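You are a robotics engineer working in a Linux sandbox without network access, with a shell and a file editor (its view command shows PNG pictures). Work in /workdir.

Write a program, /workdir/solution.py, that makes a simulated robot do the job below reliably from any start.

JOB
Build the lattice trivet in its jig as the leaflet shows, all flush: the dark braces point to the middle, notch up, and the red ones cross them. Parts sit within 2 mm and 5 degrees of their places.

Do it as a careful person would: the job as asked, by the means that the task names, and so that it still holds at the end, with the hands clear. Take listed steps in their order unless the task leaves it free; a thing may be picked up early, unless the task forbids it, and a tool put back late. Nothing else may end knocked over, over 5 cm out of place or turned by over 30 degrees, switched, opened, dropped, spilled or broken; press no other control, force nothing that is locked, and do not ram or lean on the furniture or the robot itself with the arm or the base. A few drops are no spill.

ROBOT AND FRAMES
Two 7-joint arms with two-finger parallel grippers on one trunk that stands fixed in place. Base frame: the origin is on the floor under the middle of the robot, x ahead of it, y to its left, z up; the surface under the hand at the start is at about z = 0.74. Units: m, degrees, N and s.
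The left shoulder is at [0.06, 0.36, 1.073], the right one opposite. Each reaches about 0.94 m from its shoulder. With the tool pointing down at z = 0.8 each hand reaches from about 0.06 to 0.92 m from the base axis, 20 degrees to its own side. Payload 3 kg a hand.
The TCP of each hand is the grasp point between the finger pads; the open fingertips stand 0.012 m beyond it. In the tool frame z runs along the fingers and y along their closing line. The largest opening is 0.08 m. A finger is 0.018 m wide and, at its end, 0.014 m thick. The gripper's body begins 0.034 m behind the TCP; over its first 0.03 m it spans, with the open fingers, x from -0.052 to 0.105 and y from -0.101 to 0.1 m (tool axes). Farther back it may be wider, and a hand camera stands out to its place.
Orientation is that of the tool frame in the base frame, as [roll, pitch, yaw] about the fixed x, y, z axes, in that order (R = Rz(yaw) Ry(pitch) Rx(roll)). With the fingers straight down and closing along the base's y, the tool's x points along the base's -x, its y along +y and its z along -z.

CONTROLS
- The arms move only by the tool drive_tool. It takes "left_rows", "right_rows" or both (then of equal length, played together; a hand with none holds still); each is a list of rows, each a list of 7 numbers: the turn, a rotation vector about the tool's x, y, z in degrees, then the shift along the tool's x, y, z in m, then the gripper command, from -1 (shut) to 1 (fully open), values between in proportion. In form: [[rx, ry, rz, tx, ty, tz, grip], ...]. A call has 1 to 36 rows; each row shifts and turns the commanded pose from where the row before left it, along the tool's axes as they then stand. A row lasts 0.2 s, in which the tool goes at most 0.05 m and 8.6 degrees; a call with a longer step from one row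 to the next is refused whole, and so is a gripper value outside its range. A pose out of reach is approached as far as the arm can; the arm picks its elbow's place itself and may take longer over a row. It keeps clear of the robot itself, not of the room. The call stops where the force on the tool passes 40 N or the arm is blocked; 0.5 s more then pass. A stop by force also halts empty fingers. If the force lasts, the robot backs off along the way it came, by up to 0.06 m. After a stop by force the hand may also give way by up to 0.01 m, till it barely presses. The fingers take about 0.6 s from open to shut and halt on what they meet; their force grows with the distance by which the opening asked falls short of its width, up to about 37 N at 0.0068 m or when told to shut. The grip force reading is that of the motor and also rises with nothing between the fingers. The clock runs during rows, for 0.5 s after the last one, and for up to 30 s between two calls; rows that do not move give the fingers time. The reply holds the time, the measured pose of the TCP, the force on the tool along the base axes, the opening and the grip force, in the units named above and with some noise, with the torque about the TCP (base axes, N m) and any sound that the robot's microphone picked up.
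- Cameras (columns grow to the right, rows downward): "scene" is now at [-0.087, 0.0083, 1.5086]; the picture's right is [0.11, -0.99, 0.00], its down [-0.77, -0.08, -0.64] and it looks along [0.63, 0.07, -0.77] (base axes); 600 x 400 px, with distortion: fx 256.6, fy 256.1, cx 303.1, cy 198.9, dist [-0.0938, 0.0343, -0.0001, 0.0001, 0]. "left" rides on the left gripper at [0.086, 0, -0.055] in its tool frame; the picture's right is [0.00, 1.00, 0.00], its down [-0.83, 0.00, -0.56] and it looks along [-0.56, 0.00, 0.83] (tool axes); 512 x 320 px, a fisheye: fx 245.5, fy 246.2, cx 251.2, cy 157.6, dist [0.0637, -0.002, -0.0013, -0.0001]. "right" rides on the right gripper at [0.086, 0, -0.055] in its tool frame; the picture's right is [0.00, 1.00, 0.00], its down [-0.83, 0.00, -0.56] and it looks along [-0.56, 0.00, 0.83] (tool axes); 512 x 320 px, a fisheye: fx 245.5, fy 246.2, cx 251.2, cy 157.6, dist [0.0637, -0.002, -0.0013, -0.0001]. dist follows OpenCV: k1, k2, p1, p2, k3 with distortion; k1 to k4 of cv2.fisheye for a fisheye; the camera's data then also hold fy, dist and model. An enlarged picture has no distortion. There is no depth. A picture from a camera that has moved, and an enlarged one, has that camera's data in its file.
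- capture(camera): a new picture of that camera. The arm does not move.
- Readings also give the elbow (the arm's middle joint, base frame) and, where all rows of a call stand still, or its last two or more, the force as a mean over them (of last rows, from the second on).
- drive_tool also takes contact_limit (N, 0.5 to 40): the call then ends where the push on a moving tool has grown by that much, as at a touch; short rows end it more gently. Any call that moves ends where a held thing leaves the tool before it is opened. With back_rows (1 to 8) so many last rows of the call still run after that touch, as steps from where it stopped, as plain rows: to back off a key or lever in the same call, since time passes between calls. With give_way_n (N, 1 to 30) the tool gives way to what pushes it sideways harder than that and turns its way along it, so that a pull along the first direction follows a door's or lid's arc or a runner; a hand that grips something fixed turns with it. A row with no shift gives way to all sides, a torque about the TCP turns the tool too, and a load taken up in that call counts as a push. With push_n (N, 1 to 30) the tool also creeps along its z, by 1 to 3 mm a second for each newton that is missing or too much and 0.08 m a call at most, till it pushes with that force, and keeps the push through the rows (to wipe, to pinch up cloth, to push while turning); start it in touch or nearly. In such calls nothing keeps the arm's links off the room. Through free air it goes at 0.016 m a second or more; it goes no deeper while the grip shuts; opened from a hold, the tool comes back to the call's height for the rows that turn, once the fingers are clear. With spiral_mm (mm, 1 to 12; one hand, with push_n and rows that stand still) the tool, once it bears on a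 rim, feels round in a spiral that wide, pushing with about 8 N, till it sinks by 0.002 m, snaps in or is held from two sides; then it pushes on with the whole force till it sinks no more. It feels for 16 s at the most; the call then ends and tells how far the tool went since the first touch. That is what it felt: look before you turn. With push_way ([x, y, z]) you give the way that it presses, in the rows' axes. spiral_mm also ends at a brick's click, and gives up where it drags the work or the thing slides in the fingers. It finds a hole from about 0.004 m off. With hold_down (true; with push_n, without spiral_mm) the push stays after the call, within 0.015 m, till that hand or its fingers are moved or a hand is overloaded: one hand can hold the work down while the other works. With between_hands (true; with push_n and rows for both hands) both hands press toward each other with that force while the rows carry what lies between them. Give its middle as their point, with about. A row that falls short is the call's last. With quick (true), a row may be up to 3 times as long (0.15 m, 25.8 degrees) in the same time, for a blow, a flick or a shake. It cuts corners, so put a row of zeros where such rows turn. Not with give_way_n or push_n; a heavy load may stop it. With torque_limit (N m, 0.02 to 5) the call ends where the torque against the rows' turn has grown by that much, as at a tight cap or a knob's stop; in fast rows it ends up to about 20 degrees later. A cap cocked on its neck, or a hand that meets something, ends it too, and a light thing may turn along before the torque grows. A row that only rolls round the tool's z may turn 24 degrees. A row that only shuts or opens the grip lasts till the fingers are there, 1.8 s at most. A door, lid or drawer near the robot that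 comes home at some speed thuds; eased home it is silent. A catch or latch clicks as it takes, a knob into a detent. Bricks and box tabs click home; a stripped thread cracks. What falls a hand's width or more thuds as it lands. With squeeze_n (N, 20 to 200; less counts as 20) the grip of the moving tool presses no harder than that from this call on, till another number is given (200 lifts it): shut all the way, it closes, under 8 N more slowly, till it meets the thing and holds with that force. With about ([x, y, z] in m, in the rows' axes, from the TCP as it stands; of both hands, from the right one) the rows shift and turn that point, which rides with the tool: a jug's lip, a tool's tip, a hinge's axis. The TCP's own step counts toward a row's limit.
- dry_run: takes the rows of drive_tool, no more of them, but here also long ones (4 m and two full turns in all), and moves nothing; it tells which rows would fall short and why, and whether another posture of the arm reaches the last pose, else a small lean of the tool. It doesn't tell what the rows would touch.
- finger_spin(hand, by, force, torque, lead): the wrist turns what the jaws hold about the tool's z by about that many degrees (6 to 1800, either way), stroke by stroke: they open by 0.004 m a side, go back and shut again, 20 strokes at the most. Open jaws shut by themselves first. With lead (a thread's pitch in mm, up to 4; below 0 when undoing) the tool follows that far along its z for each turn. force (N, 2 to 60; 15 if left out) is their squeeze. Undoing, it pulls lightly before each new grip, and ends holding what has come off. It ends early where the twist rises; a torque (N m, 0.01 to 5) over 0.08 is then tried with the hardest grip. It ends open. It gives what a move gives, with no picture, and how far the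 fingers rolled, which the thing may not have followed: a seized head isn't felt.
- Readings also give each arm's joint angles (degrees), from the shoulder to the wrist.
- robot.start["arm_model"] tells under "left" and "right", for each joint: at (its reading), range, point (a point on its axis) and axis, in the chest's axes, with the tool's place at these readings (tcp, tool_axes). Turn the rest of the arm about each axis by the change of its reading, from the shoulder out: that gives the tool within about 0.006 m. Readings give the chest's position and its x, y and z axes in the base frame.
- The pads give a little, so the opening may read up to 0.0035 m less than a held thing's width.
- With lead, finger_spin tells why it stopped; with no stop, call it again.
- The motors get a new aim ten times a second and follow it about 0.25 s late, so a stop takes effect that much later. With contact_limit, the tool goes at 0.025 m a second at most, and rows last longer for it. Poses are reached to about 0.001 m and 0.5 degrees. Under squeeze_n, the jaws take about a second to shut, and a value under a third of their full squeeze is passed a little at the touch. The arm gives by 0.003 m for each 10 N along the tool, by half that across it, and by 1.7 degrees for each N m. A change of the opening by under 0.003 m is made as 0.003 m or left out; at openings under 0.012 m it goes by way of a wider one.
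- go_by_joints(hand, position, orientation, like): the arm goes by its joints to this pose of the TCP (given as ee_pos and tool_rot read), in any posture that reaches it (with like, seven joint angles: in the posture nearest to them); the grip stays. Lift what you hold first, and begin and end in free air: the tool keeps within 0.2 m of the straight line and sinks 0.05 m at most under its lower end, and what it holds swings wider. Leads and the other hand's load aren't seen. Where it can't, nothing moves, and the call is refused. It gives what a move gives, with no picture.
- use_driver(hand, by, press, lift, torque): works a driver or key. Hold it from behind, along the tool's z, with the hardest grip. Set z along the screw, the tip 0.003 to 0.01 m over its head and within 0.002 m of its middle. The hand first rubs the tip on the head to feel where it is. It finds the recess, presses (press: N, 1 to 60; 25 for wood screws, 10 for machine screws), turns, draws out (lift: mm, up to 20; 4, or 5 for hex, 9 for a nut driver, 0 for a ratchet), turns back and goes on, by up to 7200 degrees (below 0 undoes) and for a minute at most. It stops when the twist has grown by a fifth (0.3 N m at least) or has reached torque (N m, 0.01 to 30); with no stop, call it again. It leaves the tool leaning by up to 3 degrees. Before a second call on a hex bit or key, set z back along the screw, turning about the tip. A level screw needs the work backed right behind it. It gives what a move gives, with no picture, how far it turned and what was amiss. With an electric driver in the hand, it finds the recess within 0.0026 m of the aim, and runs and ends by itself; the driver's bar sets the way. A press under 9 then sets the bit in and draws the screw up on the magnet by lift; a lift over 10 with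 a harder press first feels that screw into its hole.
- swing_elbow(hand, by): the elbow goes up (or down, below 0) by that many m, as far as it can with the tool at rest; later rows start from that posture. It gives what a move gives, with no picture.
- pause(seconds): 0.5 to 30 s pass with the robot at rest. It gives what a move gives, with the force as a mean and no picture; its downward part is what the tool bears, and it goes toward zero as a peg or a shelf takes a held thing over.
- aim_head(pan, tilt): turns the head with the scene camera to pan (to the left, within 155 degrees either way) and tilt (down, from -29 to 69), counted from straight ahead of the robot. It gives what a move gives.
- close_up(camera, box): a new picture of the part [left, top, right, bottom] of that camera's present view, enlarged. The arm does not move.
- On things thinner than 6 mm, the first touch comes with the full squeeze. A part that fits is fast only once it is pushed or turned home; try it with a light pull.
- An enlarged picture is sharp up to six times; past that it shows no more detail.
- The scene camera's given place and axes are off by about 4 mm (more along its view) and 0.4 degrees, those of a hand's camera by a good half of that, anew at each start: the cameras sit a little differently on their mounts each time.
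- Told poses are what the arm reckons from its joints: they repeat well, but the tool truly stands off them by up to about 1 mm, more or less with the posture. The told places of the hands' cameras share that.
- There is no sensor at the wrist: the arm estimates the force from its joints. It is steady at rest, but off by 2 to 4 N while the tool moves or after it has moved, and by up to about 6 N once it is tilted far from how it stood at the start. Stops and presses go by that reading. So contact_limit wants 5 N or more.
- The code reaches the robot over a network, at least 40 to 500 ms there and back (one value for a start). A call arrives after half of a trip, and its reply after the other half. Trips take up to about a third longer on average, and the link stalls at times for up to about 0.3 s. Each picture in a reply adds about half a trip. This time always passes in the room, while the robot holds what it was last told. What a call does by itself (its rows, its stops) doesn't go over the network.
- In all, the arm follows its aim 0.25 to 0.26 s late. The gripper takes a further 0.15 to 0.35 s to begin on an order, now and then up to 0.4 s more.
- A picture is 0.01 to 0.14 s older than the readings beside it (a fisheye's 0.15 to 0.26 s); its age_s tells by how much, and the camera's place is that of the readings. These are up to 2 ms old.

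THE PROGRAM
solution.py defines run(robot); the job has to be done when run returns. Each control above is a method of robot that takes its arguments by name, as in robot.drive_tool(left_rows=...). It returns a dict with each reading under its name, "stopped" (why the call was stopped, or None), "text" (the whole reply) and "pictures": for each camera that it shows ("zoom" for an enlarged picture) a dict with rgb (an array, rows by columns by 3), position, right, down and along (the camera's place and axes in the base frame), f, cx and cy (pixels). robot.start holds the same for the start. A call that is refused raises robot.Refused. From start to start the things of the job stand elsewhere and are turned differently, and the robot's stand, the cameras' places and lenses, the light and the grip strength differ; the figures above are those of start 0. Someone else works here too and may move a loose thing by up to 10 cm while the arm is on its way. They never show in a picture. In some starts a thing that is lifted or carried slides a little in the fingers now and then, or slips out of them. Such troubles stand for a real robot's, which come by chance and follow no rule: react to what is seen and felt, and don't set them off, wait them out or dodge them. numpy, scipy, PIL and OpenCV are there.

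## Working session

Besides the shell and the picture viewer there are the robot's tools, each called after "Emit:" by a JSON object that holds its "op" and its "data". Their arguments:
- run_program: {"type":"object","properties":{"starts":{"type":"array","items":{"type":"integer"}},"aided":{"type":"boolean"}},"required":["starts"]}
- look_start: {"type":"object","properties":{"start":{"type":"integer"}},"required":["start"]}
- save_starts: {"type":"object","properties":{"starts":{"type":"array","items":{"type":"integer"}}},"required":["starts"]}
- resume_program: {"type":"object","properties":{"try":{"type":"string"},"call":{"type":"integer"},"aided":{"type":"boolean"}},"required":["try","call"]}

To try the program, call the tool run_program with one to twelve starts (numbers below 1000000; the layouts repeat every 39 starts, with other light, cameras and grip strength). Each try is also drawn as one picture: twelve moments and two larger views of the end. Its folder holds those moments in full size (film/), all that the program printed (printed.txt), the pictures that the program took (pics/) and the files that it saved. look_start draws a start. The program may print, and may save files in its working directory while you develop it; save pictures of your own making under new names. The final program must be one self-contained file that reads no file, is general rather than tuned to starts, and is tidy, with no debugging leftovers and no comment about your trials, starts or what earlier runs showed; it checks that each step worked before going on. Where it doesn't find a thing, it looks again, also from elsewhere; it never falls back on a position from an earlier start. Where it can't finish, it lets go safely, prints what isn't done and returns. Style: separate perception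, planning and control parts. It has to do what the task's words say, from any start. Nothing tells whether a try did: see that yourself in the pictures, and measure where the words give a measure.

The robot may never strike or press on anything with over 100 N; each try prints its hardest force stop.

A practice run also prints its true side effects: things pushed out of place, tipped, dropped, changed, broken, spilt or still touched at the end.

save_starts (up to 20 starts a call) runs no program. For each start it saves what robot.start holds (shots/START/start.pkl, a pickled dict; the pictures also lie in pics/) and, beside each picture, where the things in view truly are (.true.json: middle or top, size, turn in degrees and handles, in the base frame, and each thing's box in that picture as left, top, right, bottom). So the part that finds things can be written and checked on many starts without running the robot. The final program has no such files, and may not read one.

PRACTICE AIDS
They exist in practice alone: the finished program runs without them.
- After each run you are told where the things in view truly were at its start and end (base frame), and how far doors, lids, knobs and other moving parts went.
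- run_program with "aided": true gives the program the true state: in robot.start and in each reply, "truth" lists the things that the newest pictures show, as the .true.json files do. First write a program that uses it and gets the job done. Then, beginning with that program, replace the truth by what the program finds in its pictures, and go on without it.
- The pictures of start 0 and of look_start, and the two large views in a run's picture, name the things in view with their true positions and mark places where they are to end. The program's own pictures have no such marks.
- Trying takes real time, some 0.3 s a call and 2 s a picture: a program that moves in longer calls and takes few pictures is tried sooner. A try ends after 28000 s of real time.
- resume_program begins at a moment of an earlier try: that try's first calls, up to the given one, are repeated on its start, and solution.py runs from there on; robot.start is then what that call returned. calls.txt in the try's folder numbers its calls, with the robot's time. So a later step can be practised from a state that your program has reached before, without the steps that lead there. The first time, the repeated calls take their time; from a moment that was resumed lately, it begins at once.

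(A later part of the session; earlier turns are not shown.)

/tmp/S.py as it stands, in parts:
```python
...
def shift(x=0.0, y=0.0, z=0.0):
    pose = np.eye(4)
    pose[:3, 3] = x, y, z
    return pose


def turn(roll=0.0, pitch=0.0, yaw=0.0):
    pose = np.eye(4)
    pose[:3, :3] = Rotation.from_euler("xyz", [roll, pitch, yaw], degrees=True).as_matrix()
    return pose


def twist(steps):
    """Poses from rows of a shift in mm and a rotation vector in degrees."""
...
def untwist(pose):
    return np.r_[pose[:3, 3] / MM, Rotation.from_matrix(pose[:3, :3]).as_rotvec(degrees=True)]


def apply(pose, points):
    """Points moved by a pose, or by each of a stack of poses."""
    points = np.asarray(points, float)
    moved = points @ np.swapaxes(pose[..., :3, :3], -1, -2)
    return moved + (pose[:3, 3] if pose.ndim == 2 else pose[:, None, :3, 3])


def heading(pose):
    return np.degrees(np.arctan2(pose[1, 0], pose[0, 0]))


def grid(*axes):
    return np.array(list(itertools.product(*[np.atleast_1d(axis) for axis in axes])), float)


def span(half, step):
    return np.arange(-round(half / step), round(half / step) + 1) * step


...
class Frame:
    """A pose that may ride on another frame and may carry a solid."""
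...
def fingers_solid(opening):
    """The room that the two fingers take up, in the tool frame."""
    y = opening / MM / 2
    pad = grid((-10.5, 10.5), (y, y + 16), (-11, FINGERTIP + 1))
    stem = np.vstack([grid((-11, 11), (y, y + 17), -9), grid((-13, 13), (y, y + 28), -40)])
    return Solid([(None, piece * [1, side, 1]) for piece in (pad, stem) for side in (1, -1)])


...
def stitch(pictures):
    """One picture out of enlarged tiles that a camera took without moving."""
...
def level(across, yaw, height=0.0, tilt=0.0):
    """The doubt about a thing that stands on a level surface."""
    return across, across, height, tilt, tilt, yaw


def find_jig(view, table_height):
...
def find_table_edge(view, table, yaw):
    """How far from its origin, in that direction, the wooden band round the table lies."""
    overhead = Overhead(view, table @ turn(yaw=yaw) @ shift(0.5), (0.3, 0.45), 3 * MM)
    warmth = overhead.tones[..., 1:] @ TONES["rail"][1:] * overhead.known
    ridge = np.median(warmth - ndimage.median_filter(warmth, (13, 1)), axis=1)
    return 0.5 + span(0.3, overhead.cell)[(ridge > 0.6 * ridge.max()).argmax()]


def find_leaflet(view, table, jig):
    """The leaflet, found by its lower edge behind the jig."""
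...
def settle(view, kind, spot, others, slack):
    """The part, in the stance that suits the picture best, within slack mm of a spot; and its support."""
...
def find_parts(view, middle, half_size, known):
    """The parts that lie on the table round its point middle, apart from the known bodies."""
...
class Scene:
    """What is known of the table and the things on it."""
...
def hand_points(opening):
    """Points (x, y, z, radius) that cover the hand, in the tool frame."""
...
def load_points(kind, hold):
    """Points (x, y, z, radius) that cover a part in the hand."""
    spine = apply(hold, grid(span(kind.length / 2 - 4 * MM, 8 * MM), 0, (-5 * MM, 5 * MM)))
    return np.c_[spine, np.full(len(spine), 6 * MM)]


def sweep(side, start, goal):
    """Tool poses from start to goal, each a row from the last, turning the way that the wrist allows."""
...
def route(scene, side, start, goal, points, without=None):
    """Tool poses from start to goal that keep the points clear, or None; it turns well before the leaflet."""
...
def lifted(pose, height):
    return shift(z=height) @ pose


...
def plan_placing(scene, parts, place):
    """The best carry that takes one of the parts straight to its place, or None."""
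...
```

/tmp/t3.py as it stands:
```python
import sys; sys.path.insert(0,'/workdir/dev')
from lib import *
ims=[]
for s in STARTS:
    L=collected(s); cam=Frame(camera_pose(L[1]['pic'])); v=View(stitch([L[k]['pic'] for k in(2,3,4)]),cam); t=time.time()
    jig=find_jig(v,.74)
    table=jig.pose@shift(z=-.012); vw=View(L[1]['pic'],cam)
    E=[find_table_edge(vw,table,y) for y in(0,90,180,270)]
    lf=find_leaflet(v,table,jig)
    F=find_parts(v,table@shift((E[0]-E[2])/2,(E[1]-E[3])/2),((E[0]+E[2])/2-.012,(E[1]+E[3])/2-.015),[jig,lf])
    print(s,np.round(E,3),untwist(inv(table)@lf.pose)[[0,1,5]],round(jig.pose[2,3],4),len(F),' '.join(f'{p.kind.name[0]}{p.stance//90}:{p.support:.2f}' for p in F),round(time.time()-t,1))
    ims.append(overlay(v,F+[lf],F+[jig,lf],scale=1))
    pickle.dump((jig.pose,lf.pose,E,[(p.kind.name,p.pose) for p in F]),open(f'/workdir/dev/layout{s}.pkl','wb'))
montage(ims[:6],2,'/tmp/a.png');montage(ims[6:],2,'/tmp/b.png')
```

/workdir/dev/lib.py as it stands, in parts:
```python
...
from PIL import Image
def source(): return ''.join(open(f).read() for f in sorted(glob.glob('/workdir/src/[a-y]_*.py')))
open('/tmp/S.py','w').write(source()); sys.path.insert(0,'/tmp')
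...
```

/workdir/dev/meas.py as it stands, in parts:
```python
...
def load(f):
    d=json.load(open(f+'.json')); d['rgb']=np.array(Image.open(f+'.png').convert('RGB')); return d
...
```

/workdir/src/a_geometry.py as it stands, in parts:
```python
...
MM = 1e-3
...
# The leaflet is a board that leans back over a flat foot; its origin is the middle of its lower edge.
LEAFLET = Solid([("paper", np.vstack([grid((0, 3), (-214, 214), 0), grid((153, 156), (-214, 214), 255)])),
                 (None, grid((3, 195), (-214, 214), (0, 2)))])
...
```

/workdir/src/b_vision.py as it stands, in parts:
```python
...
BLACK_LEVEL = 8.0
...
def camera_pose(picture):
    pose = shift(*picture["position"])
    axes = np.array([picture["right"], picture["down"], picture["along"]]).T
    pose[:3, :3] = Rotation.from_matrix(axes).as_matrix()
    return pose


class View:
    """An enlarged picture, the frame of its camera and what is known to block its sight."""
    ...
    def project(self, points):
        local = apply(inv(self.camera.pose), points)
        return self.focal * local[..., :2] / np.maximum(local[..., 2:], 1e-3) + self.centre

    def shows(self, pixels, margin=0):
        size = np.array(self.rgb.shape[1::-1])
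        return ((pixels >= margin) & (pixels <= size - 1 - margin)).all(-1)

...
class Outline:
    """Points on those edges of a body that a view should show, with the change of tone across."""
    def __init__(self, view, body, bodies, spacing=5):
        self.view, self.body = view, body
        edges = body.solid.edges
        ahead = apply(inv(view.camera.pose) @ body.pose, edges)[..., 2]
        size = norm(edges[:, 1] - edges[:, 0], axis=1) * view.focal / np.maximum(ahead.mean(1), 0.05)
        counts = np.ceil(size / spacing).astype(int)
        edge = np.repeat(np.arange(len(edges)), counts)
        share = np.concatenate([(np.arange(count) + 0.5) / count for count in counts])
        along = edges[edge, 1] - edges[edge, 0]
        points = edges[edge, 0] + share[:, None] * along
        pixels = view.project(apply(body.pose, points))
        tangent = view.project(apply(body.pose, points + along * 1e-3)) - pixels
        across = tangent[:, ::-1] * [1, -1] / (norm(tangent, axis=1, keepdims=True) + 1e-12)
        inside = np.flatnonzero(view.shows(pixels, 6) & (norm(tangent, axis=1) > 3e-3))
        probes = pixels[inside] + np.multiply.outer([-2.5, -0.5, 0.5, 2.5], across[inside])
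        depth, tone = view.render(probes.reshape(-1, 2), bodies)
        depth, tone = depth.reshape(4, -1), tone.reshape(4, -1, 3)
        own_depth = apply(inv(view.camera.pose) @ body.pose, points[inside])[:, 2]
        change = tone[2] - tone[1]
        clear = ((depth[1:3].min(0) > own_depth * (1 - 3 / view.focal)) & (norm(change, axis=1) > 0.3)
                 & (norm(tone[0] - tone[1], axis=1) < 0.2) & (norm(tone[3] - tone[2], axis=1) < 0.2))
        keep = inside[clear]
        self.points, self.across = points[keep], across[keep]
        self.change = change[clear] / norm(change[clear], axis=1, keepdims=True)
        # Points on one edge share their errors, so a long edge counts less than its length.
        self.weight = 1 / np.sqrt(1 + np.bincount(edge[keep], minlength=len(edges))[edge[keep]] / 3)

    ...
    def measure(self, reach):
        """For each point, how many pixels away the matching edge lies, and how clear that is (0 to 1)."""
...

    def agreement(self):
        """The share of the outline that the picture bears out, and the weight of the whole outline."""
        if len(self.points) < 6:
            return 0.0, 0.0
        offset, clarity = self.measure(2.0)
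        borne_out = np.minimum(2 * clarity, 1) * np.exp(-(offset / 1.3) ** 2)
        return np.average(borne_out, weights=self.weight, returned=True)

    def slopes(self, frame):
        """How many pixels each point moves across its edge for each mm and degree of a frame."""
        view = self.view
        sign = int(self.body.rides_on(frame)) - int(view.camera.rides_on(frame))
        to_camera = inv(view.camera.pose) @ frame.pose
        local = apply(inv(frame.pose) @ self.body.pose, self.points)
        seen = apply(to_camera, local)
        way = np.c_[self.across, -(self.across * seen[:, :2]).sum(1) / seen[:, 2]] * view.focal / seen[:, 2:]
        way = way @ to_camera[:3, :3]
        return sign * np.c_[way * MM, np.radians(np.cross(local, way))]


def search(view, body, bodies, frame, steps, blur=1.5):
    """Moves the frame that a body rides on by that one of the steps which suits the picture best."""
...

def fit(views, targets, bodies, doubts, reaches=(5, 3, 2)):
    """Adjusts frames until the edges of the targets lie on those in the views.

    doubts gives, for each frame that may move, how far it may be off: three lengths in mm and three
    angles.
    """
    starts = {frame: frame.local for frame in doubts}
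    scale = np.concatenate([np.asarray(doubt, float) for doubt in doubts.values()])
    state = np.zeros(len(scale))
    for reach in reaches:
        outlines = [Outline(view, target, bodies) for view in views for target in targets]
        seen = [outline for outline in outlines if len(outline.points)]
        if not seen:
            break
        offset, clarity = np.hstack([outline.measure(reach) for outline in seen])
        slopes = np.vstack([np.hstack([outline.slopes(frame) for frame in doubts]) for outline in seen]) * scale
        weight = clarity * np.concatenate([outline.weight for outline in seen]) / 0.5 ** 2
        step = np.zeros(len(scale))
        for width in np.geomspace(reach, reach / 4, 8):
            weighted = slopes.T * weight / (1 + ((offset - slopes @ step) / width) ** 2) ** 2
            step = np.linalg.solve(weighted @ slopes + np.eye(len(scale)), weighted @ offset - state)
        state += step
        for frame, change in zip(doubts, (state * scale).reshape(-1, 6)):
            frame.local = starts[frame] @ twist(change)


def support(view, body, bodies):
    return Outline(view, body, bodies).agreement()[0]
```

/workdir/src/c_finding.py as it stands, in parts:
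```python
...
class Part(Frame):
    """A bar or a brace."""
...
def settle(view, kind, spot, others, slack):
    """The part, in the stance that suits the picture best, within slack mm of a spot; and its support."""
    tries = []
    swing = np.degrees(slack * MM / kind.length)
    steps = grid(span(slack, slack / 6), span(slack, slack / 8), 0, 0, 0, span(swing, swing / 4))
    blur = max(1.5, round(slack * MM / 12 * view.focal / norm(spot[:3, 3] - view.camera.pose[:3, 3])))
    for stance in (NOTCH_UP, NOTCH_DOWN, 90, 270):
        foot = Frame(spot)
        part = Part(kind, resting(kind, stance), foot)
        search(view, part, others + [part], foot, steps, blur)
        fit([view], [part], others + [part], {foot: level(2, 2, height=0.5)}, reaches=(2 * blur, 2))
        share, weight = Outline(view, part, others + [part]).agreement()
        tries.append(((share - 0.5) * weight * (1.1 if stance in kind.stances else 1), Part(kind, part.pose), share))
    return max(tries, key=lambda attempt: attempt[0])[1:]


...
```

View /tmp/a.png

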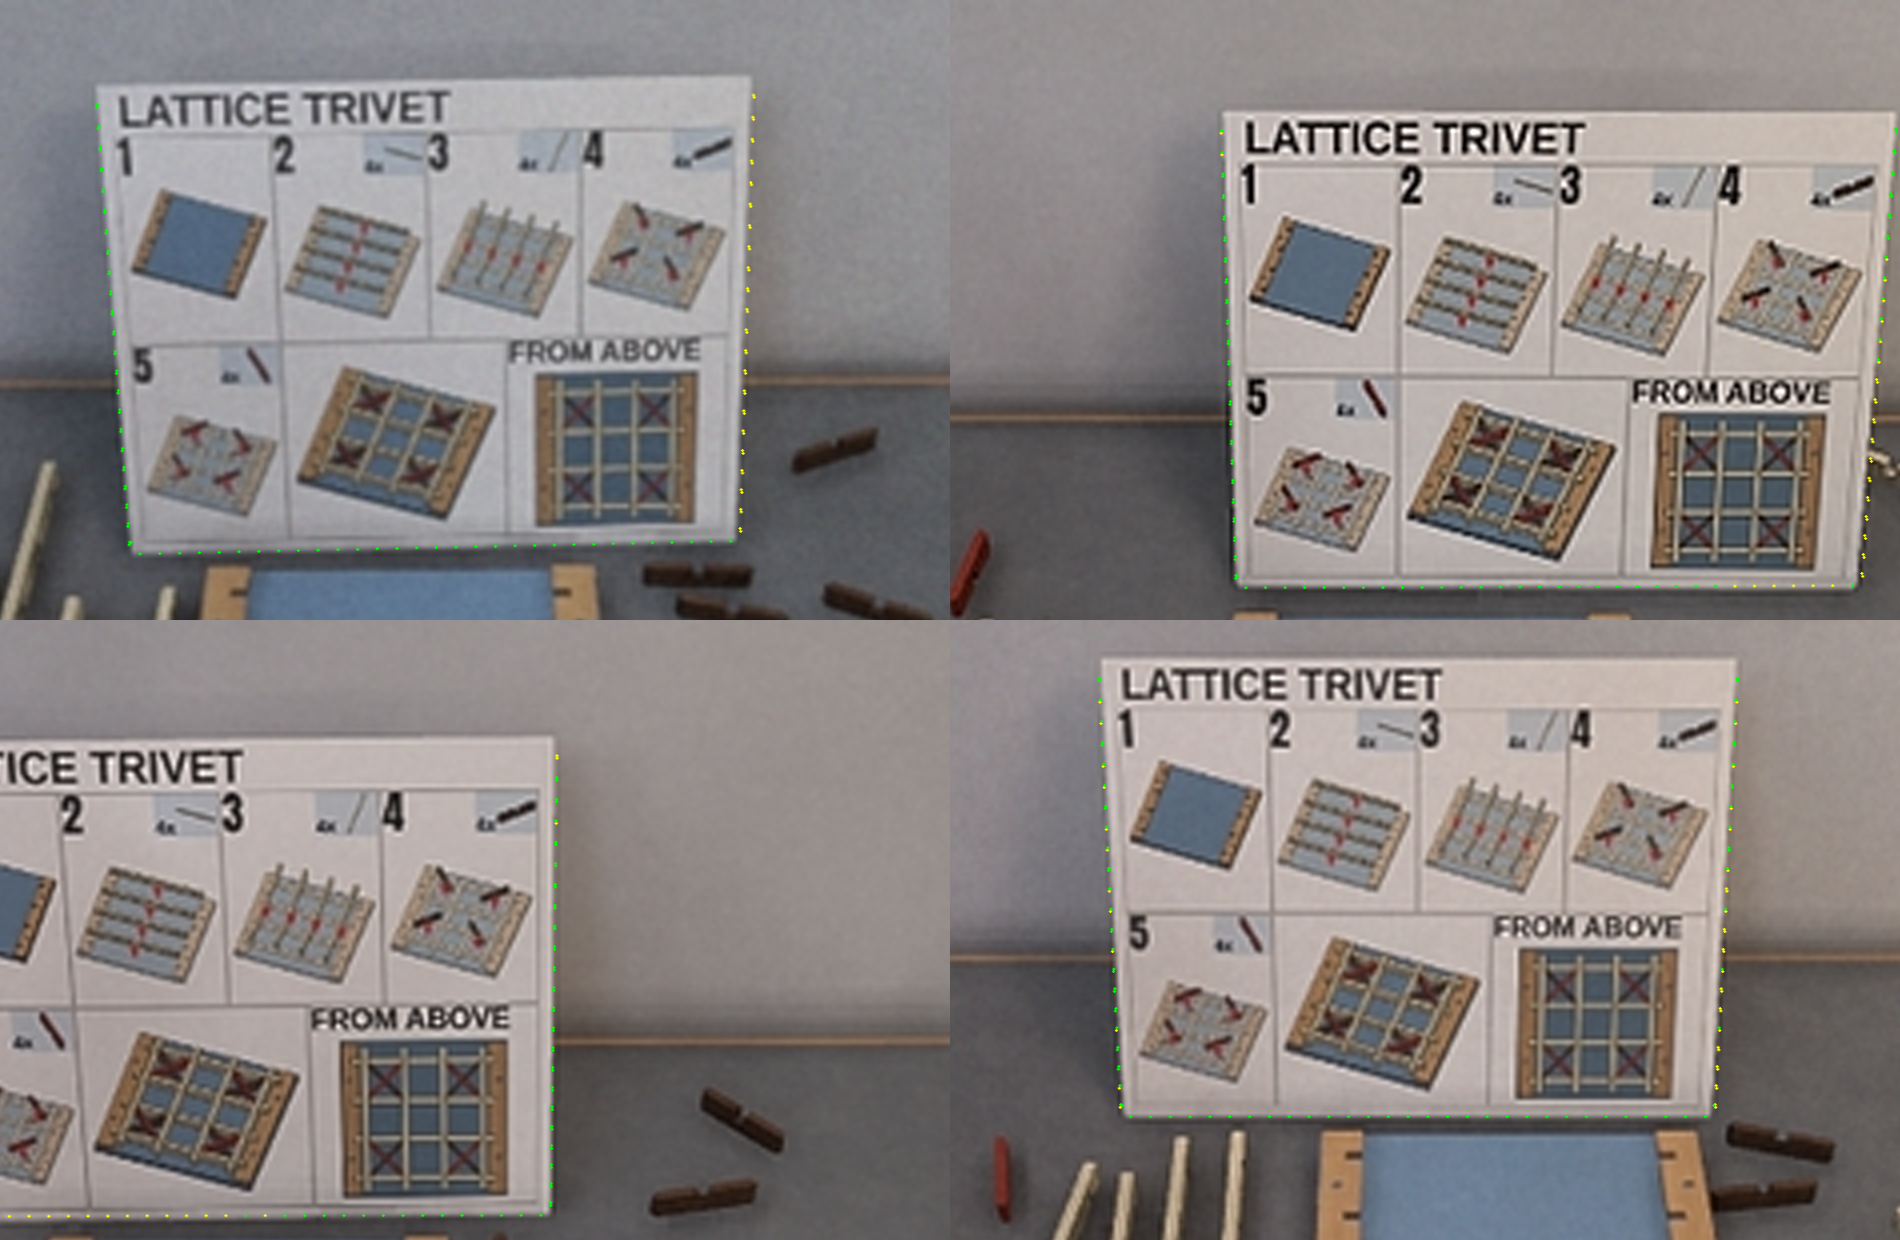

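```bash
cd /workdir && python3 - <<'E'
p='/workdir/src/a_geometry.py'; s=open(p).read()
s=s.replace("(-214, 214)","(-211, 211)")
open(p,'w').write(s)
p='/workdir/src/b_vision.py'; s=open(p).read()
a=s.index('    def agreement(self):'); b=s.index('    def slopes(')
s=s[:a]+'''    def agreement(self):
        """The share of the outline that the picture bears out, and the same for its short edges alone."""
        if len(self.points) < 6:
            return 0.0, 0.0
        offset, clarity = self.measure(2.0)
        borne_out = np.minimum(2 * clarity, 1) * np.exp(-(offset / 1.3) ** 2)
        short = self.weight * self.short
        return np.average(borne_out, weights=self.weight), (borne_out @ short + 3) / (short.sum() + 6)

'''+s[b:]
s=s.replace('''        self.points, self.across = points[keep], across[keep]
''','''        self.points, self.across = points[keep], across[keep]
        self.short = norm(along[keep], axis=1) < 18 * MM
''')
open(p,'w').write(s)
p='/workdir/src/c_finding.py'; s=open(p).read()
s=s.replace('''        share, weight = Outline(view, part, others + [part]).agreement()
        tries.append(((share - 0.5) * weight * (1.1 if stance in kind.stances else 1), Part(kind, part.pose), share))
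''','''        share, detail = Outline(view, part, others + [part]).agreement()
        tries.append((share + 0.5 * detail + 0.06 * (stance in kind.stances), Part(kind, part.pose), share))
    max(tries, key=lambda attempt: attempt[0])[1].tries = [t[0] for t in tries]
''')
open(p,'w').write(s)
E
sed -i 's/{p.support:.2f}/{p.support:.2f}\/{np.diff(sorted(p.tries))[-1]:.2f}/' /tmp/t3.py; python3 /tmp/t3.py
```

```text
1 [0.356 0.596 0.431 0.608] [162.409 -21.958   1.561] 0.7494 16 r2:0.94/0.34 r2:0.93/0.23 r2:0.91/0.34 r2:0.94/0.31 b2:0.79/0.16 b2:0.83/0.28 b0:0.89/0.32 b0:0.85/0.24 b2:0.84/0.20 b0:0.84/0.34 b2:0.89/0.20 b0:0.88/0.26 d0:0.86/0.27 d0:0.94/0.13 d0:0.92/0.16 d0:0.93/0.21 7.4
2 [0.365 0.602 0.431 0.602] [156.283  94.46    2.259] 0.7544 16 r2:0.97/0.27 r2:0.97/0.20 r2:0.96/0.28 r2:0.96/0.37 b2:0.77/0.20 b0:0.86/0.28 b2:0.74/0.11 b2:0.82/0.21 b2:0.81/0.22 b0:0.85/0.22 b0:0.86/0.24 b0:0.89/0.13 d0:0.93/0.26 d0:0.93/0.29 d0:0.99/0.05 d0:0.99/0.04 6.8
3 [0.356 0.599 0.431 0.605] [168.305 -78.067  -0.248] 0.7489 16 r2:0.97/0.41 r2:0.97/0.26 r2:0.97/0.23 r2:0.97/0.36 b2:0.76/0.20 b2:0.94/0.18 b2:0.82/0.23 b2:0.84/0.13 b0:0.85/0.21 b0:0.89/0.36 b0:0.91/0.29 b0:0.91/0.42 d0:0.97/0.27 d0:0.96/0.29 d0:0.90/0.21 d0:0.96/0.32 7.2
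5 [0.356 0.602 0.434 0.605] [152.638  50.277   2.058] 0.7583 16 r2:0.97/0.25 r2:0.97/0.32 r2:0.97/0.35 r2:0.97/0.27 b2:0.81/0.20 b2:0.87/0.17 b0:0.93/0.37 b2:0.85/0.17 b2:0.96/0.36 b0:0.92/0.25 b2:0.96/0.07 b0:0.90/0.24 d0:0.95/0.34 d0:0.97/0.21 d0:0.97/0.28 d0:0.98/0.04 6.8
6 [0.356 0.599 0.437 0.605] [164.14  -76.232   0.448] 0.7545 16 r2:0.95/0.25 r2:0.96/0.31 r2:0.97/0.43 r2:0.95/0.44 b2:0.83/0.28 b2:0.85/0.29 b2:0.73/0.17 b2:0.93/0.20 b0:0.89/0.25 b0:0.90/0.23 b0:0.89/0.24 b0:0.91/0.29 d0:0.94/0.25 d0:0.94/0.21 d0:0.94/0.18 d0:0.91/0.22 7.0
7 [0.359 0.596 0.437 0.608] [169.173 -19.562   1.766] 0.7455 16 r2:0.93/0.14 r2:0.97/0.34 r2:0.95/0.42 r2:0.96/0.43 b2:0.77/0.12 b0:0.88/0.34 b0:0.88/0.37 b2:0.82/0.12 b2:0.92/0.30 b2:0.84/0.12 b0:0.93/0.40 b0:0.91/0.28 d0:0.92/0.29 d0:0.97/0.35 d0:0.98/0.38 d0:0.97/0.38 6.9
8 [0.356 0.218 0.431 0.605] [160.836  10.845   0.805] 0.7519 9 b2:0.80/0.23 b0:0.87/0.23 b0:0.91/0.20 b0:0.86/0.19 b0:0.90/0.27 d0:0.93/0.27 d0:0.96/0.26 d0:0.89/0.15 d0:0.93/0.21 5.6
11 [0.356 0.224 0.431 0.602] [162.938  84.526   0.289] 0.754 9 b2:0.72/0.08 b0:0.82/0.07 b0:0.84/0.10 b0:0.91/0.18 b0:0.87/0.26 d0:0.89/0.26 d0:0.92/0.39 d0:0.87/0.15 d0:0.92/0.19 5.6
12 [0.356 0.596 0.434 0.605] [160.769  64.288  -0.296] 0.7538 16 r2:0.97/0.29 r2:0.96/0.32 r2:0.95/0.32 r2:0.95/0.23 b2:0.78/0.23 b2:0.93/0.29 b2:0.85/0.34 b2:0.79/0.24 b0:0.90/0.34 b0:0.90/0.38 b0:0.90/0.35 b0:0.91/0.33 d0:0.97/0.18 d0:0.97/0.26 d0:0.96/0.28 d0:0.95/0.30 6.6
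13 [0.359 0.599 0.431 0.605] [159.576 -43.623   0.472] 0.7534 16 r2:0.97/0.28 r2:0.98/0.36 r2:0.98/0.35 r2:0.97/0.38 b2:0.71/0.06 b2:0.78/0.12 b2:0.70/0.07 b2:0.77/0.16 b0:0.92/0.22 b0:0.86/0.11 b0:0.90/0.34 b0:0.90/0.36 d0:0.97/0.37 d0:0.95/0.27 d0:0.97/0.28 d0:0.96/0.13 7.2
18 [0.356 0.599 0.431 0.605] [162.389  25.125   2.511] 0.7484 16 r2:0.98/0.39 r2:0.98/0.41 r2:0.97/0.40 r2:0.97/0.33 b2:0.82/0.22 b2:0.80/0.15 b2:0.81/0.11 b2:0.83/0.21 b0:0.92/0.29 b0:0.85/0.22 b0:0.83/0.08 b0:0.88/0.33 d0:0.96/0.27 d0:0.96/0.29 d0:0.97/0.30 d0:0.97/0.20 7.4
19 [0.353 0.596 0.434 0.605] [165.824  13.208  -1.249] 0.7425 16 r2:0.96/0.33 r2:0.97/0.35 r2:0.98/0.25 r2:0.97/0.38 b2:0.68/0.10 b2:0.68/0.03 b0:0.84/0.30 b2:0.68/0.03 b0:0.82/0.15 b0:0.88/0.24 b2:0.82/0.06 b0:0.84/0.20 d0:0.97/0.29 d0:0.96/0.25 d0:0.98/0.25 d0:0.95/0.24 7.0
```

```bash
cd /workdir && cat > src/e_control.py <<'E'


# ------------------------------------------------------------------------------------------------
# Control: one arm, and the head
# ------------------------------------------------------------------------------------------------

class Setback(Exception):
    """A step did not go as planned; the table has to be looked at again."""


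class Arm:
    """Moves one hand through poses and takes pictures with its camera."""

    FIELD_OF_VIEW = 37

    def __init__(self, robot, side):
        self.robot, self.side = robot, side
        self.reply, self.grip = robot.start, 1.0
        self.aim = shift(*robot.start[f"{side}_ee_pos"])
        self.aim[:3, :3] = Rotation.from_matrix(np.transpose(robot.start["arm_model"][side]["tool_axes"])).as_matrix()
        picture = robot.start["pictures"][side]
        self.told_mount = inv(self.aim) @ camera_pose(picture)
        self.mount = Frame(self.told_mount)
        angle = np.radians(self.FIELD_OF_VIEW)
        radius = picture["f"] * angle * (1 + picture["dist"][0] * angle ** 2)
        self.box = [round(picture[middle] + sign * radius) for sign in (-1, 1) for middle in ("cx", "cy")]
        self.box = np.clip(self.box, 0, picture["rgb"].shape[1::-1] * 2).tolist()
        self.rest = shift(0.28, 0.66 * SIDES[side], 1.0) @ turn(180, 0, 180 + 30 * SIDES[side])

    @property
    def pose(self):
        return shift(*self.reply[f"{self.side}_ee_pos"]) @ turn(*self.reply[f"{self.side}_tool_rot"])

    @property
    def opening(self):
        return self.reply[f"{self.side}_grip_width"]

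    def drive(self, poses, **options):
        """Drives through the poses, a row each; says whether it got to the end without a stop."""
        for first in range(0, len(poses), 36):
            chain = [self.aim, *poses[first:first + 36]]
            steps = [untwist(inv(a) @ b) for a, b in zip(chain, chain[1:])]
            rows = [[*step[3:].tolist(), *(step[:3] * MM).tolist(), self.grip] for step in steps]
            self.reply = self.robot.drive_tool(**{f"{self.side}_rows": rows}, **options)
            if self.reply["stopped"] or "stopped" in self.reply["text"]:
                self.aim = self.pose
                return False
            self.aim = chain[-1]
        return True

    def follow(self, path):
        """Moves along a path through free air."""
        if not self.drive([*path, path[-1]]):
            raise Setback(f"the {self.side} hand was stopped on its way")
        miss = untwist(inv(self.pose) @ path[-1])
        if norm(miss[:3]) > 3 or norm(miss[3:]) > 1.5:
            self.aim = self.pose
            self.drive(sweep(self.side, self.aim, path[-1]))

    def move(self, goal):
        self.follow(sweep(self.side, self.aim, goal))

    def correct(self, goal, speed=0.004, **options):
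        """Goes straight to a nearby goal, making up for how far the tool stands off its aim."""
        step = untwist(inv(self.pose) @ goal)
        count = int(max(norm(step[:3]) * MM / speed, norm(step[3:]) / 3)) + 1
        return self.drive(self.aim @ twist(np.outer(np.arange(1, count + 1) / count, step)), **options)

    def set_opening(self, opening):
        self.grip = float(np.clip(opening / 0.04 - 1, -1, 1))
        self.drive([self.aim])

    def look(self):
        """A view, and the frame of the tool in it; that frame's own pose is the error of the readings."""
        picture = self.robot.close_up(camera=self.side, box=self.box)["pictures"]["zoom"]
        tool = Frame(np.eye(4), Frame(camera_pose(picture) @ inv(self.told_mount)))
        fingers = Frame(np.eye(4), tool, fingers_solid(self.opening))
        return View(picture, Frame(self.mount.local, tool), [fingers]), tool


class Head:
    """Takes a sharp picture of all that the arms can reach."""

    REACHED = grid((0.26, 1.1), (-0.72, 0.8), 0.74)

    def __init__(self, robot):
        self.robot = robot

    def look(self, pan=0):
        self.robot.aim_head(pan=pan, tilt=48)
        whole = self.robot.capture(camera="scene")["pictures"]["scene"]
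        pixels = View(whole, Frame(camera_pose(whole))).project(self.REACHED)
        size = np.array(whole["rgb"].shape[1::-1])
        low, high = np.maximum(pixels.min(0), 0), np.minimum(pixels.max(0), size)
        tile = (high - low) / (3, 2)
        boxes = [np.clip([low + index * tile - 3, low + (index + 1) * tile + 3], 0, size)
                 for index in grid(range(3), range(2))]
        picture = stitch([self.robot.close_up(camera="scene", box=box.round().astype(int).ravel().tolist())
                          ["pictures"]["zoom"] for box in boxes])
        return View(picture, Frame(camera_pose(picture)))
E
cat > src/f_builder.py <<'E'


# ------------------------------------------------------------------------------------------------
# Control: the job
# ------------------------------------------------------------------------------------------------

ARM_DOUBT = (0.7, 0.7, 0.7, 0.15, 0.15, 0.15)
TOUCH = 8


class Builder:
    def __init__(self, robot):
        self.arms = {side: Arm(robot, side) for side in SIDES}
        self.head = Head(robot)
        self.scene = None

    def park(self, but=None):
        for arm in self.arms.values():
            if arm is not but and norm(arm.aim[:3, 3] - arm.rest[:3, 3]) > 0.01:
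                if self.scene and self.scene.leaflet:
                    self.travel(arm, arm.rest)
                else:
                    arm.move(arm.rest)

    def travel(self, arm, goal, load=None, without=None):
        points = hand_points(max(arm.opening, 0.04 * (arm.grip + 1)))
        points = points if load is None else np.vstack([points, load])
        path = route(self.scene, arm.side, arm.aim, goal, points, without)
        if path is None:
            raise Setback(f"the {arm.side} hand has no free way")
        arm.follow(path)

    def prepare(self):
        self.park()
        view = self.head.look()
        jig = find_jig(view, 0.74)
        scene = self.scene = Scene(jig)
        self.find_surroundings(view)
        for arm in self.arms.values():
            self.park(but=arm)
            self.calibrate(arm)
        self.find_loose_parts(view)

    def find_surroundings(self, view):
        scene = self.scene
        far, left, near, right = (find_table_edge(view, scene.table, yaw) for yaw in (0, 90, 180, 270))
        scene.wall = Frame(scene.table @ shift(far), solid=WALL)
        scene.middle = scene.table @ shift((far - near) / 2, (left - right) / 2)
        scene.half_size = np.array([far + near, left + right]) / 2 - 0.02
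        scene.leaflet = find_leaflet(view, scene.table, scene.jig)

    def find_loose_parts(self, view):
        scene = self.scene
        known = [scene.jig] + scene.built
        search(view, scene.jig, known, view.camera, grid(span(16, 2), span(16, 2), 0, 0, 0, 0), blur=3)
        fit([view], [scene.jig], known, {view.camera: (6, 6, 8, 0.4, 0.4, 0.4)}, reaches=(8, 5, 3))
        self.find_surroundings(view)
        scene.loose = find_parts(view, scene.middle, scene.half_size, known + [scene.leaflet])

    def calibrate(self, arm):
        """Finds where the camera sits on the hand and where the jig is, from three sides and a touch."""
        jig, inward, views, tools = self.scene.jig, -SIDES[arm.side], [], []
        for x, y, z, yaw in ((-0.03, -0.07, 0.17, 90), (-0.12, -0.03, 0.17, 0), (-0.07, -0.05, 0.09, 40)):
            self.travel(arm, jig.pose @ shift(x, y * inward, z) @ turn(180, 0, 180 + yaw * inward))
            view, tool = arm.look()
            if not views:
                search(view, jig, [jig], jig, grid(span(18, 2), span(18, 2), span(6, 3), 0, 0, 0), blur=3)
                fit([view], [jig], [jig], {jig: level(5, 2, height=5)}, reaches=(8, 5))
            views.append(view)
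            tools.append(tool)
        arm.set_opening(0)
        floor = lifted(arm.aim, jig.pose[2, 3] + FINGERTIP * MM - arm.aim[2, 3])
        arm.move(lifted(floor, 0.008))
        if arm.correct(lifted(floor, -0.008), speed=0.002, contact_limit=6):
            raise Setback("the jig's floor is not where it was seen")
        jig.local = lifted(jig.local, arm.pose[2, 3] - FINGERTIP * MM - jig.pose[2, 3])
        arm.move(lifted(floor, CARRY_HEIGHT))
        mounts = tuple(view.camera for view in views)
        doubts = {jig: level(3, 1), mounts: (2, 2, 2, 0.3, 0.3, 0.2)}
        doubts.update({tool: (0.3, 0.3, 0.3, 0.06, 0.06, 0.06) for tool in tools})
        fit(views, [jig], [jig], doubts, reaches=(10, 6, 3, 2))
        arm.mount.local = mounts[0].local

    def pick_up(self, carry):
        """Looks at the part from above, grips and lifts it."""
        arm, scene, part = self.arms[carry.side], self.scene, carry.part
        self.park(but=arm)
        arm.grip = carry.opening / 0.04 - 1
        self.travel(arm, lifted(part.spot @ carry.pick, CARRY_HEIGHT))
        view, _ = arm.look()
        seen, share = settle(view, part.kind, part.spot, scene.bodies(without=part), 6)
        if share < 0.55 or seen.stance != part.stance:
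            raise Setback(f"a {part.kind.name} is not where it was")
        part.local = seen.pose
        pick = part.spot @ carry.pick
        arm.move(lifted(pick, 0.022))
        arm.correct(lifted(pick, 0.016))
        if not arm.correct(pick, contact_limit=TOUCH):
            arm.move(lifted(pick, CARRY_HEIGHT))
            raise Setback(f"the fingers met something beside a {part.kind.name}")
        arm.set_opening(0)
        hold = inv(arm.pose) @ part.pose
        arm.move(lifted(pick, CARRY_HEIGHT))
        scene.loose.remove(part)
        if abs(arm.opening - carry.width) > 0.004:
            raise Setback(f"a {part.kind.name} is not in the fingers")
        return arm, hold

    def sight(self, arm, kind, hold, wide):
        """The held part's pose in the tool, and the shift that turns true poses into readings."""
        scene = self.scene
        view, tool = arm.look()
        held = Part(kind, hold, tool)
        bodies = scene.bodies() + [held]
        if wide:
            search(view, held, bodies, held, grid(span(8, 1), 0, span(3, 1), 0, span(4, 1), 0))
        near = [part for part in scene.built if view.shows(view.project(apply(part.pose, part.spine))).any()]
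        doubts = {tool: ARM_DOUBT, held: (1.5, 0.3, 1, 0.5, 1, 0.3)}
        if len(scene.built) >= 4:
            doubts[scene.lattice] = level(0.3, 0.1)
        doubts.update({part: level(0.2, 0.1) for part in near})
        fit([view], [held, scene.jig] + near, bodies, doubts, reaches=(8, 5, 3, 2) if wide else (3, 2))
        return held.local, tool.parent.pose @ inv(tool.pose), support(view, held, bodies)

    def insert(self, arm, carry, hold, place):
        scene = self.scene
        seat = inv(scene.lattice.pose) @ carry.goal
        up = carry.goal[:3, 2] * np.sign(carry.goal[2, 2])

        def above(height, offset=np.eye(4)):
            return offset @ shift(*up * height) @ scene.lattice.pose @ seat @ inv(hold)

        self.travel(arm, above(CARRY_HEIGHT - BASE_HEIGHT * MM), load_points(place.kind, hold))
        arm.move(above(place.entry + 0.009))
        hold, offset, share = self.sight(arm, place.kind, hold, wide=True)
        for gap in (7, 5.2, 3.5):
            arm.correct(above(place.entry + gap * MM, offset))
        hold, offset, share = self.sight(arm, place.kind, hold, wide=False)
        arm.correct(above(place.entry + 1.7 * MM, offset))
        arm.correct(above(place.entry + 0 * MM, offset))
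        arm.correct(above(place.short - (0 if place.short else 1.5) * MM, offset), speed=0.002, contact_limit=TOUCH)
        hold, offset, share = self.sight(arm, place.kind, hold, wide=False)
        arm.set_opening(carry.width + 0.006)
        arm.move(lifted(arm.aim, CARRY_HEIGHT))
        part = Part(place.kind, place.pose, scene.lattice)
        scene.built.append(part)
        self.check(arm, part)

    def check(self, arm, part):
        scene = self.scene
        view, tool = arm.look()
        doubts = {tool: ARM_DOUBT, **{each: level(0.2, 0.1) for each in scene.built}, part: (1, 1, 1, 2, 1, 1)}
        fit([view], [scene.jig] + scene.built, scene.bodies(), doubts)

    def build(self):
        self.prepare()
        for place in leaflet_steps():
            parts = [part for part in self.scene.loose if part.kind is place.kind and part.stance == place.stance]
            carry = plan_placing(self.scene, parts, place)
            if carry is None:
                print("no plan for", place.name)
                continue
            arm, hold = self.pick_up(carry)
            self.insert(arm, carry, hold, place)
        self.park()


def run(robot):
    Builder(robot).build()
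E
python3 - <<'E'
p='/workdir/src/b_vision.py'; s=open(p).read()
a=s.index('def fit('); b=s.index('def support(')
s=s[:a]+'''def fit(views, targets, bodies, doubts, reaches=(5, 3, 2)):
    """Adjusts frames until the edges of the targets lie on those in the views.

    doubts gives, for each frame that may move, how far it may be off: three lengths in mm and three
    angles. A tuple of frames moves as one. Edges are sought within each of the reaches (pixels) in turn.
    """
    groups = [key if isinstance(key, tuple) else (key,) for key in doubts]
    starts = {frame: frame.local for group in groups for frame in group}
    scale = np.concatenate([np.asarray(doubt, float) for doubt in doubts.values()])
    state = np.zeros(len(scale))
    for reach in reaches:
        outlines = [Outline(view, target, bodies) for view in views for target in targets]
        outlines = [outline for outline in outlines if len(outline.points)]
        if not outlines:
            return
        offset, clarity = np.hstack([outline.measure(reach) for outline in outlines])
        slopes = np.block([[sum(map(outline.slopes, group)) for group in groups] for outline in outlines]) * scale
        weight = clarity * np.concatenate([outline.weight for outline in outlines]) / 0.5 ** 2
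        step = np.zeros(len(scale))
        for width in np.geomspace(2 * reach, reach / 2, 8):
            weighted = slopes.T * weight / (1 + ((offset - slopes @ step) / width) ** 2) ** 2
            step = np.linalg.solve(weighted @ slopes + np.eye(len(scale)), weighted @ offset - state)
        state += step
        for group, change in zip(groups, (state * scale).reshape(-1, 6)):
            for frame in group:
                frame.local = starts[frame] @ twist(change)


'''+s[b:]
open(p,'w').write(s)
E
cat > dev/tail.py <<'E'


# ===== dev harness =====
import pickle, time, traceback, zlib
_log = open("dev.txt", "w")
np.set_printoptions(precision=2, suppress=True, linewidth=220)
def LOG(*a):
    print(*a, file=_log, flush=True)
class Recorder:
    def __init__(self, robot):
        self._robot, self.start, self.Refused, self.n = robot, robot.start, robot.Refused, 0
        self._f = open("rec.pkl", "wb"); pickle.dump(robot.start, self._f)
    def __getattr__(self, name):
        def call(**kw):
            try:
                r = getattr(self._robot, name)(**kw)
            except self.Refused as e:
                LOG("   REFUSED", name, e); raise
            self.n += 1
            pickle.dump((name, kw, r), self._f); self._f.flush()
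            if name == "drive_tool":
                for h in ("left", "right"):
                    if h + "_rows" in kw:
                        t = [l for l in r["text"].split("\n") if ":" not in l[:24]]
                        LOG(f"      #{self.n} t={r['clock']} {h[0]} n={len(kw[h+'_rows'])}", np.array(r[h + "_ee_pos"]) * 1e3, r[h + "_tool_rot"], "F", r[h + "_wrist_force"], "w", r[h + "_grip_width"], r["stopped"] or "", " ".join(t)[:260])
            else:
                LOG(f"      #{self.n} {name}", r["text"][:200] if name == "dry_run" else "")
            return r
        return call
def _wrap(owner, name, after):
    old = getattr(owner, name) if isinstance(owner, type) else globals()[name]
    def new(*a, **k):
        r = old(*a, **k); after(r, *a, **k); return r
    setattr(owner, name, new) if isinstance(owner, type) else globals().__setitem__(name, new)
def _overlay(view, targets, bodies, scale=2):
    im = np.clip((view.rgb - BLACK_LEVEL) * 1.2, 0, 255).astype(np.uint8); im = cv2.resize(im, None, fx=scale, fy=scale, interpolation=cv2.INTER_CUBIC)
    for t in targets:
        o = Outline(view, t, bodies)
        if not len(o.points): continue
        off, cl = o.measure(2.0)
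        for p, a, c in zip(o.pixels(), off, cl):
            col = (0, 255, 0) if abs(a) < .7 and c > .3 else (255, 255, 0) if abs(a) < 1.5 and c > .3 else (255, 0, 255)
            q = ((p + .5) * scale - .5) * 16; cv2.circle(im, (int(q[0]), int(q[1])), 14, col, -1, cv2.LINE_AA, 4)
    return im
_state = {}
def _save(tag, view, targets, bodies, scale=2):
    cv2.imwrite(f"o{_state['robot'].n:04d}_{tag}.jpg", _overlay(view, targets, bodies, scale)[..., ::-1], [1, 88])
def _after_fit(r, views, targets, bodies, doubts, **k): _state["fit"] = (views, targets, bodies, doubts)
_wrap(None, "fit", _after_fit)
exec(HOOKS)
_run = run
def run(robot):
    rec = _state["robot"] = Recorder(robot); t = time.time()
    try:
        _run(rec)
    except BaseException:
        LOG(traceback.format_exc()); print(traceback.format_exc()[-300:])
    LOG("real time", time.time() - t)
E
cat > dev/hooks.py <<'E'
def _cal(r, self, arm):
    views, targets, bodies, doubts = _state["fit"]
    LOG("CAL", arm.side, "mount", untwist(inv(arm.told_mount) @ arm.mount.local), "jig", untwist(self.scene.jig.pose), [round(support(v, targets[0], bodies), 2) for v in views])
_wrap(Builder, "calibrate", _cal)
def _parts(r, self, view):
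    s = self.scene
    LOG("SURVEY leaflet", untwist(inv(s.table) @ s.leaflet.pose)[[0, 1, 5]], s.half_size, [(p.kind.name[0], p.stance, (p.pose[:2, 3] * 1e3).round().tolist(), round(heading(p.pose))) for p in s.loose])
    _save("survey", view, s.loose + [s.jig, s.leaflet] + s.built, s.bodies(), 1)
_wrap(Builder, "find_loose_parts", _parts)
def _plan(c, scene, parts, place):
    LOG("PLAN", place.name, None if c is None else (c.side, round(c.cost, 2), c.part.pose[:2, 3] * 1e3, "pick", Rotation.from_matrix((c.part.spot @ c.pick)[:3, :3]).as_euler("xyz", degrees=True), "put", Rotation.from_matrix((c.goal @ inv(c.hold))[:3, :3]).as_euler("xyz", degrees=True), c.opening))
    _state["carry"], _state["place"] = c, place
_wrap(None, "plan_placing", _plan)
def _settle(r, view, kind, spot, others, slack):
    if view.blockers:
        LOG("  SETTLE", untwist(inv(spot) @ r[0].spot), r[0].stance, round(r[1], 2), np.array(r[0].tries)); _save("settle", view, [r[0]], others + [r[0]])
_wrap(None, "settle", _settle)
def _sight(r, self, arm, kind, hold, wide):
    views, targets, bodies, doubts = _state["fit"]; held = targets[0]; c = _state["carry"]
    goal = c.goal if len(self.scene.built) < 4 else self.scene.lattice.pose @ _state.setdefault(_state["place"].name, inv(_state.get("lat", self.scene.lattice.pose)) @ c.goal)
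    LOG("  SIGHT hold-nominal", untwist(inv(c.hold) @ r[0]), "arm", untwist(held.parent.local), "part-goal", untwist(inv(goal) @ held.pose), "sup", round(r[2], 2), round(support(views[0], self.scene.jig, bodies), 2), "lat", untwist(self.scene.lattice.local)[[0, 1, 5]])
    _state["lat"] = self.scene.lattice.pose
    _save("sight", views[0], targets, bodies)
_wrap(Builder, "sight", _sight)
def _check(r, self, arm, part):
    views, targets, bodies, doubts = _state["fit"]
    LOG("  CHECK", untwist(inv(_state["place"].pose) @ part.local), round(support(views[0], part, bodies), 2)); _save("check", views[0], targets, bodies)
_wrap(Builder, "check", _check)
E
cat > dev/make.py <<'E'
import glob,sys
src=''.join(open(f).read() for f in sorted(glob.glob('/workdir/src/[a-y]_*.py')))
if 'final' not in sys.argv:
    hooks=open('/workdir/dev/hooks.py').read()+''.join(open(f).read() for f in sys.argv[1:])
    src+=open('/workdir/dev/tail.py').read().replace('exec(HOOKS)',hooks)
open('/workdir/solution.py','w').write(src); compile(src,'solution.py','exec'); print(len(src.split('\n')),'lines')
E
cat > /tmp/x.py <<'E'
_steps=leaflet_steps
def leaflet_steps(): return _steps()[:6]
E
python3 dev/make.py /tmp/x.py
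```

```text
1109 lines
```

Emit:
{"op": "run_program", "data": {"starts": [18]}}

```text
start 18: the program ran to its end; ended at 34 s after 19 calls; force stops 0; side effects: none; picture: runs/008_start18/film.png
truly, at the start (base frame, m): 
truly, at the end (base frame, m): 
lf.calibrate(arm)
    ~~~~~~~~~~~~~~^^^^^
  File "solution.py", line 1053, in new
    r = old(*a, **k); after(r, *a, **k); return r
  File "solution.py", line 926, in calibrate
    raise Setback("the jig's floor is not where it was seen")
<run_path>.Setback: the jig's floor is not where it was seen
```

```bash
cd /workdir && wc -l src/*; cat runs/008_start18/dev.txt; python3 - <<'E'
import pickle
f=open('/workdir/runs/008_start18/rec.pkl','rb'); pickle.load(f); R=[]
while True:
    try: R.append(pickle.load(f))
    except EOFError: break
print(R[-1][1]); print(R[-1][2]['text'])
E
```

```text
  158 src/a_geometry.py
  189 src/b_vision.py
  201 src/c_finding.py
  203 src/d_planning.py
  100 src/e_control.py
  169 src/f_builder.py
 1020 total
      #1 t=5.3 r n=23 [ 279.7 -660.2  999.7] [-179.8, 0.1, 150.2] F [1.0, 0.7, 0.8] w 0.08  right joints allow a turn about the tool's z of: [190.0, -230.0]
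      #2 t=9.0 l n=15 [279.9 660.5 999.8] [179.9, 0.1, -149.9] F [-0.2, 0.8, 0.7] w 0.08  left joints allow a turn about the tool's z of: [230.0, -190.0]
      #3 aim_head 
      #4 capture 
      #5 close_up 
      #6 close_up 
      #7 close_up 
      #8 close_up 
      #9 close_up 
      #10 close_up 
      #11 t=19.8 r n=26 [597.4  11.9 917.4] [-179.9, -0.2, -90.3] F [0.5, -0.2, 0.4] w 0.08  right joints allow a turn about the tool's z of: [200.0, -180.0]
      #12 close_up 
      #13 t=24.9 r n=19 [503.3  52.4 927.9] [-180.0, 0.2, -179.6] F [1.1, 0.3, 0.1] w 0.08  right joints allow a turn about the tool's z of: [110.0, -260.0]
      #14 close_up 
      #15 t=27.7 r n=9 [553.8  32.4 847.7] [180.0, 0.2, -139.7] F [0.9, -0.2, 0.5] w 0.08  right joints allow a turn about the tool's z of: [150.0, -240.0]
      #16 close_up 
      #17 t=30.0 r n=1 [553.6  32.5 847.9] [180.0, 0.2, -139.8] F [0.9, -0.1, 0.5] w 0.0  right joints allow a turn about the tool's z of: [150.0, -240.0]
      #18 t=31.5 r n=4 [553.7  32.4 778.1] [180.0, 0.1, -139.8] F [-0.7, 0.0, 1.9] w 0.0  right joints allow a turn about the tool's z of: [150.0, -240.0]
      #19 t=34.0 r n=9 [554.2  32.8 764.4] [180.0, 0.1, -139.8] F [-1.2, -1.1, 5.6] w 0.0  right joints allow a turn about the tool's z of: [150.0, -240.0]
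Traceback (most recent call last):
  File "solution.py", line 1105, in run
    _run(rec)
    ~~~~^^^^^
  File "solution.py", line 1020, in run
    Builder(robot).build()
    ~~~~~~~~~~~~~~~~~~~~^^
  File "solution.py", line 1007, in build
    self.prepare()
    ~~~~~~~~~~~~^^
  File "solution.py", line 892, in prepare
    self.calibrate(arm)
    ~~~~~~~~~~~~~~^^^^^
  File "solution.py", line 1053, in new
    r = old(*a, **k); after(r, *a, **k); return r
  File "solution.py", line 926, in calibrate
    raise Setback("the jig's floor is not where it was seen")
<run_path>.Setback: the jig's floor is not where it was seen

real time 44.068047285079956
{'right_rows': [[5.151248242437144e-06, 0.011111110315048852, 0.005902894175116563, -7.673335101404666e-05, 9.010658101382685e-06, 0.0018135374255049408, -1.0], [5.151248242436693e-06, 0.011111110315048849, 0.005902894175118382, -7.708411190709974e-05, 9.018744666466905e-06, 0.0018135225101334473, -1.0], [5.151248242433757e-06, 0.01111111031504885, 0.005902894175120902, -7.743486906580666e-05, 9.026867366979108e-06, 0.0018135075267400325, -1.0], [5.151248242435049e-06, 0.011111110315048855, 0.005902894175118655, -7.778562247390264e-05, 9.035026202919294e-06, 0.0018134924753255843, -1.0], [5.151248242433997e-06, 0.01111111031504885, 0.0059028941751221205, -7.813637211395719e-05, 9.043221173399285e-06, 0.001813477355890658, -1.0], [5.151248242437249e-06, 0.011111110315048843, 0.0059028941751233235, -7.848711796926144e-05, 9.051452278530103e-06, 0.0018134621684361418, -1.0], [5.1512482424417465e-06, 0.011111110315048847, 0.005902894175110567, -7.883786002294002e-05, 9.059719517534592e-06, 0.0018134469129625908, -1.0], [5.151248242428771e-06, 0.01111111031504886, 0.005902894175124073, -7.918859825783997e-05, 9.068022890190708e-06,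 0.001813431589471115, -1.0], [5.151248242444046e-06, 0.011111110315048843, 0.005902894175116529, -7.953933265730795e-05, 9.07636239599885e-06, 0.0018134161979618257, -1.0]], 'contact_limit': 6}
clock: 34.0
left_ee_pos: [0.2797, 0.6602, 1.0001]
left_tool_rot: [179.9, 0.1, -149.9]
left_wrist_force: [-0.7, 0.9, 0.8]
left_wrist_torque: [-0.05, -0.11, 0.01]
left_grip_width: 0.08
left_gripper_force: 0.0
left_joint angles: [-30.2, -27.8, -24.2, 155.7, -14.4, 50.7, -12.6]
left_elbow: [-0.0269, 0.3491, 1.388]
right_ee_pos: [0.5542, 0.0328, 0.7644]
right_tool_rot: [180.0, 0.1, -139.8]
right_wrist_force: [-1.2, -1.1, 5.6]
right_wrist_torque: [0.08, -0.16, 0.24]
right_grip_width: 0.0
right_gripper_force: 27.3
right_joint angles: [41.6, 41.6, -3.1, 106.8, 3.9, 31.6, -4.3]
right_elbow: [0.266, -0.183, 1.2549]
right joints allow a turn about the tool's z of: [150.0, -240.0]
chest position: [-0.0002, 0.0, 1.0732]
chest axes: [[1.0, 0.0, 0.0001], [0.0, 1.0, 0.0], [-0.0001, 0.0, 1.0]]
head pan, tilt: [0.1, 48.0]
```

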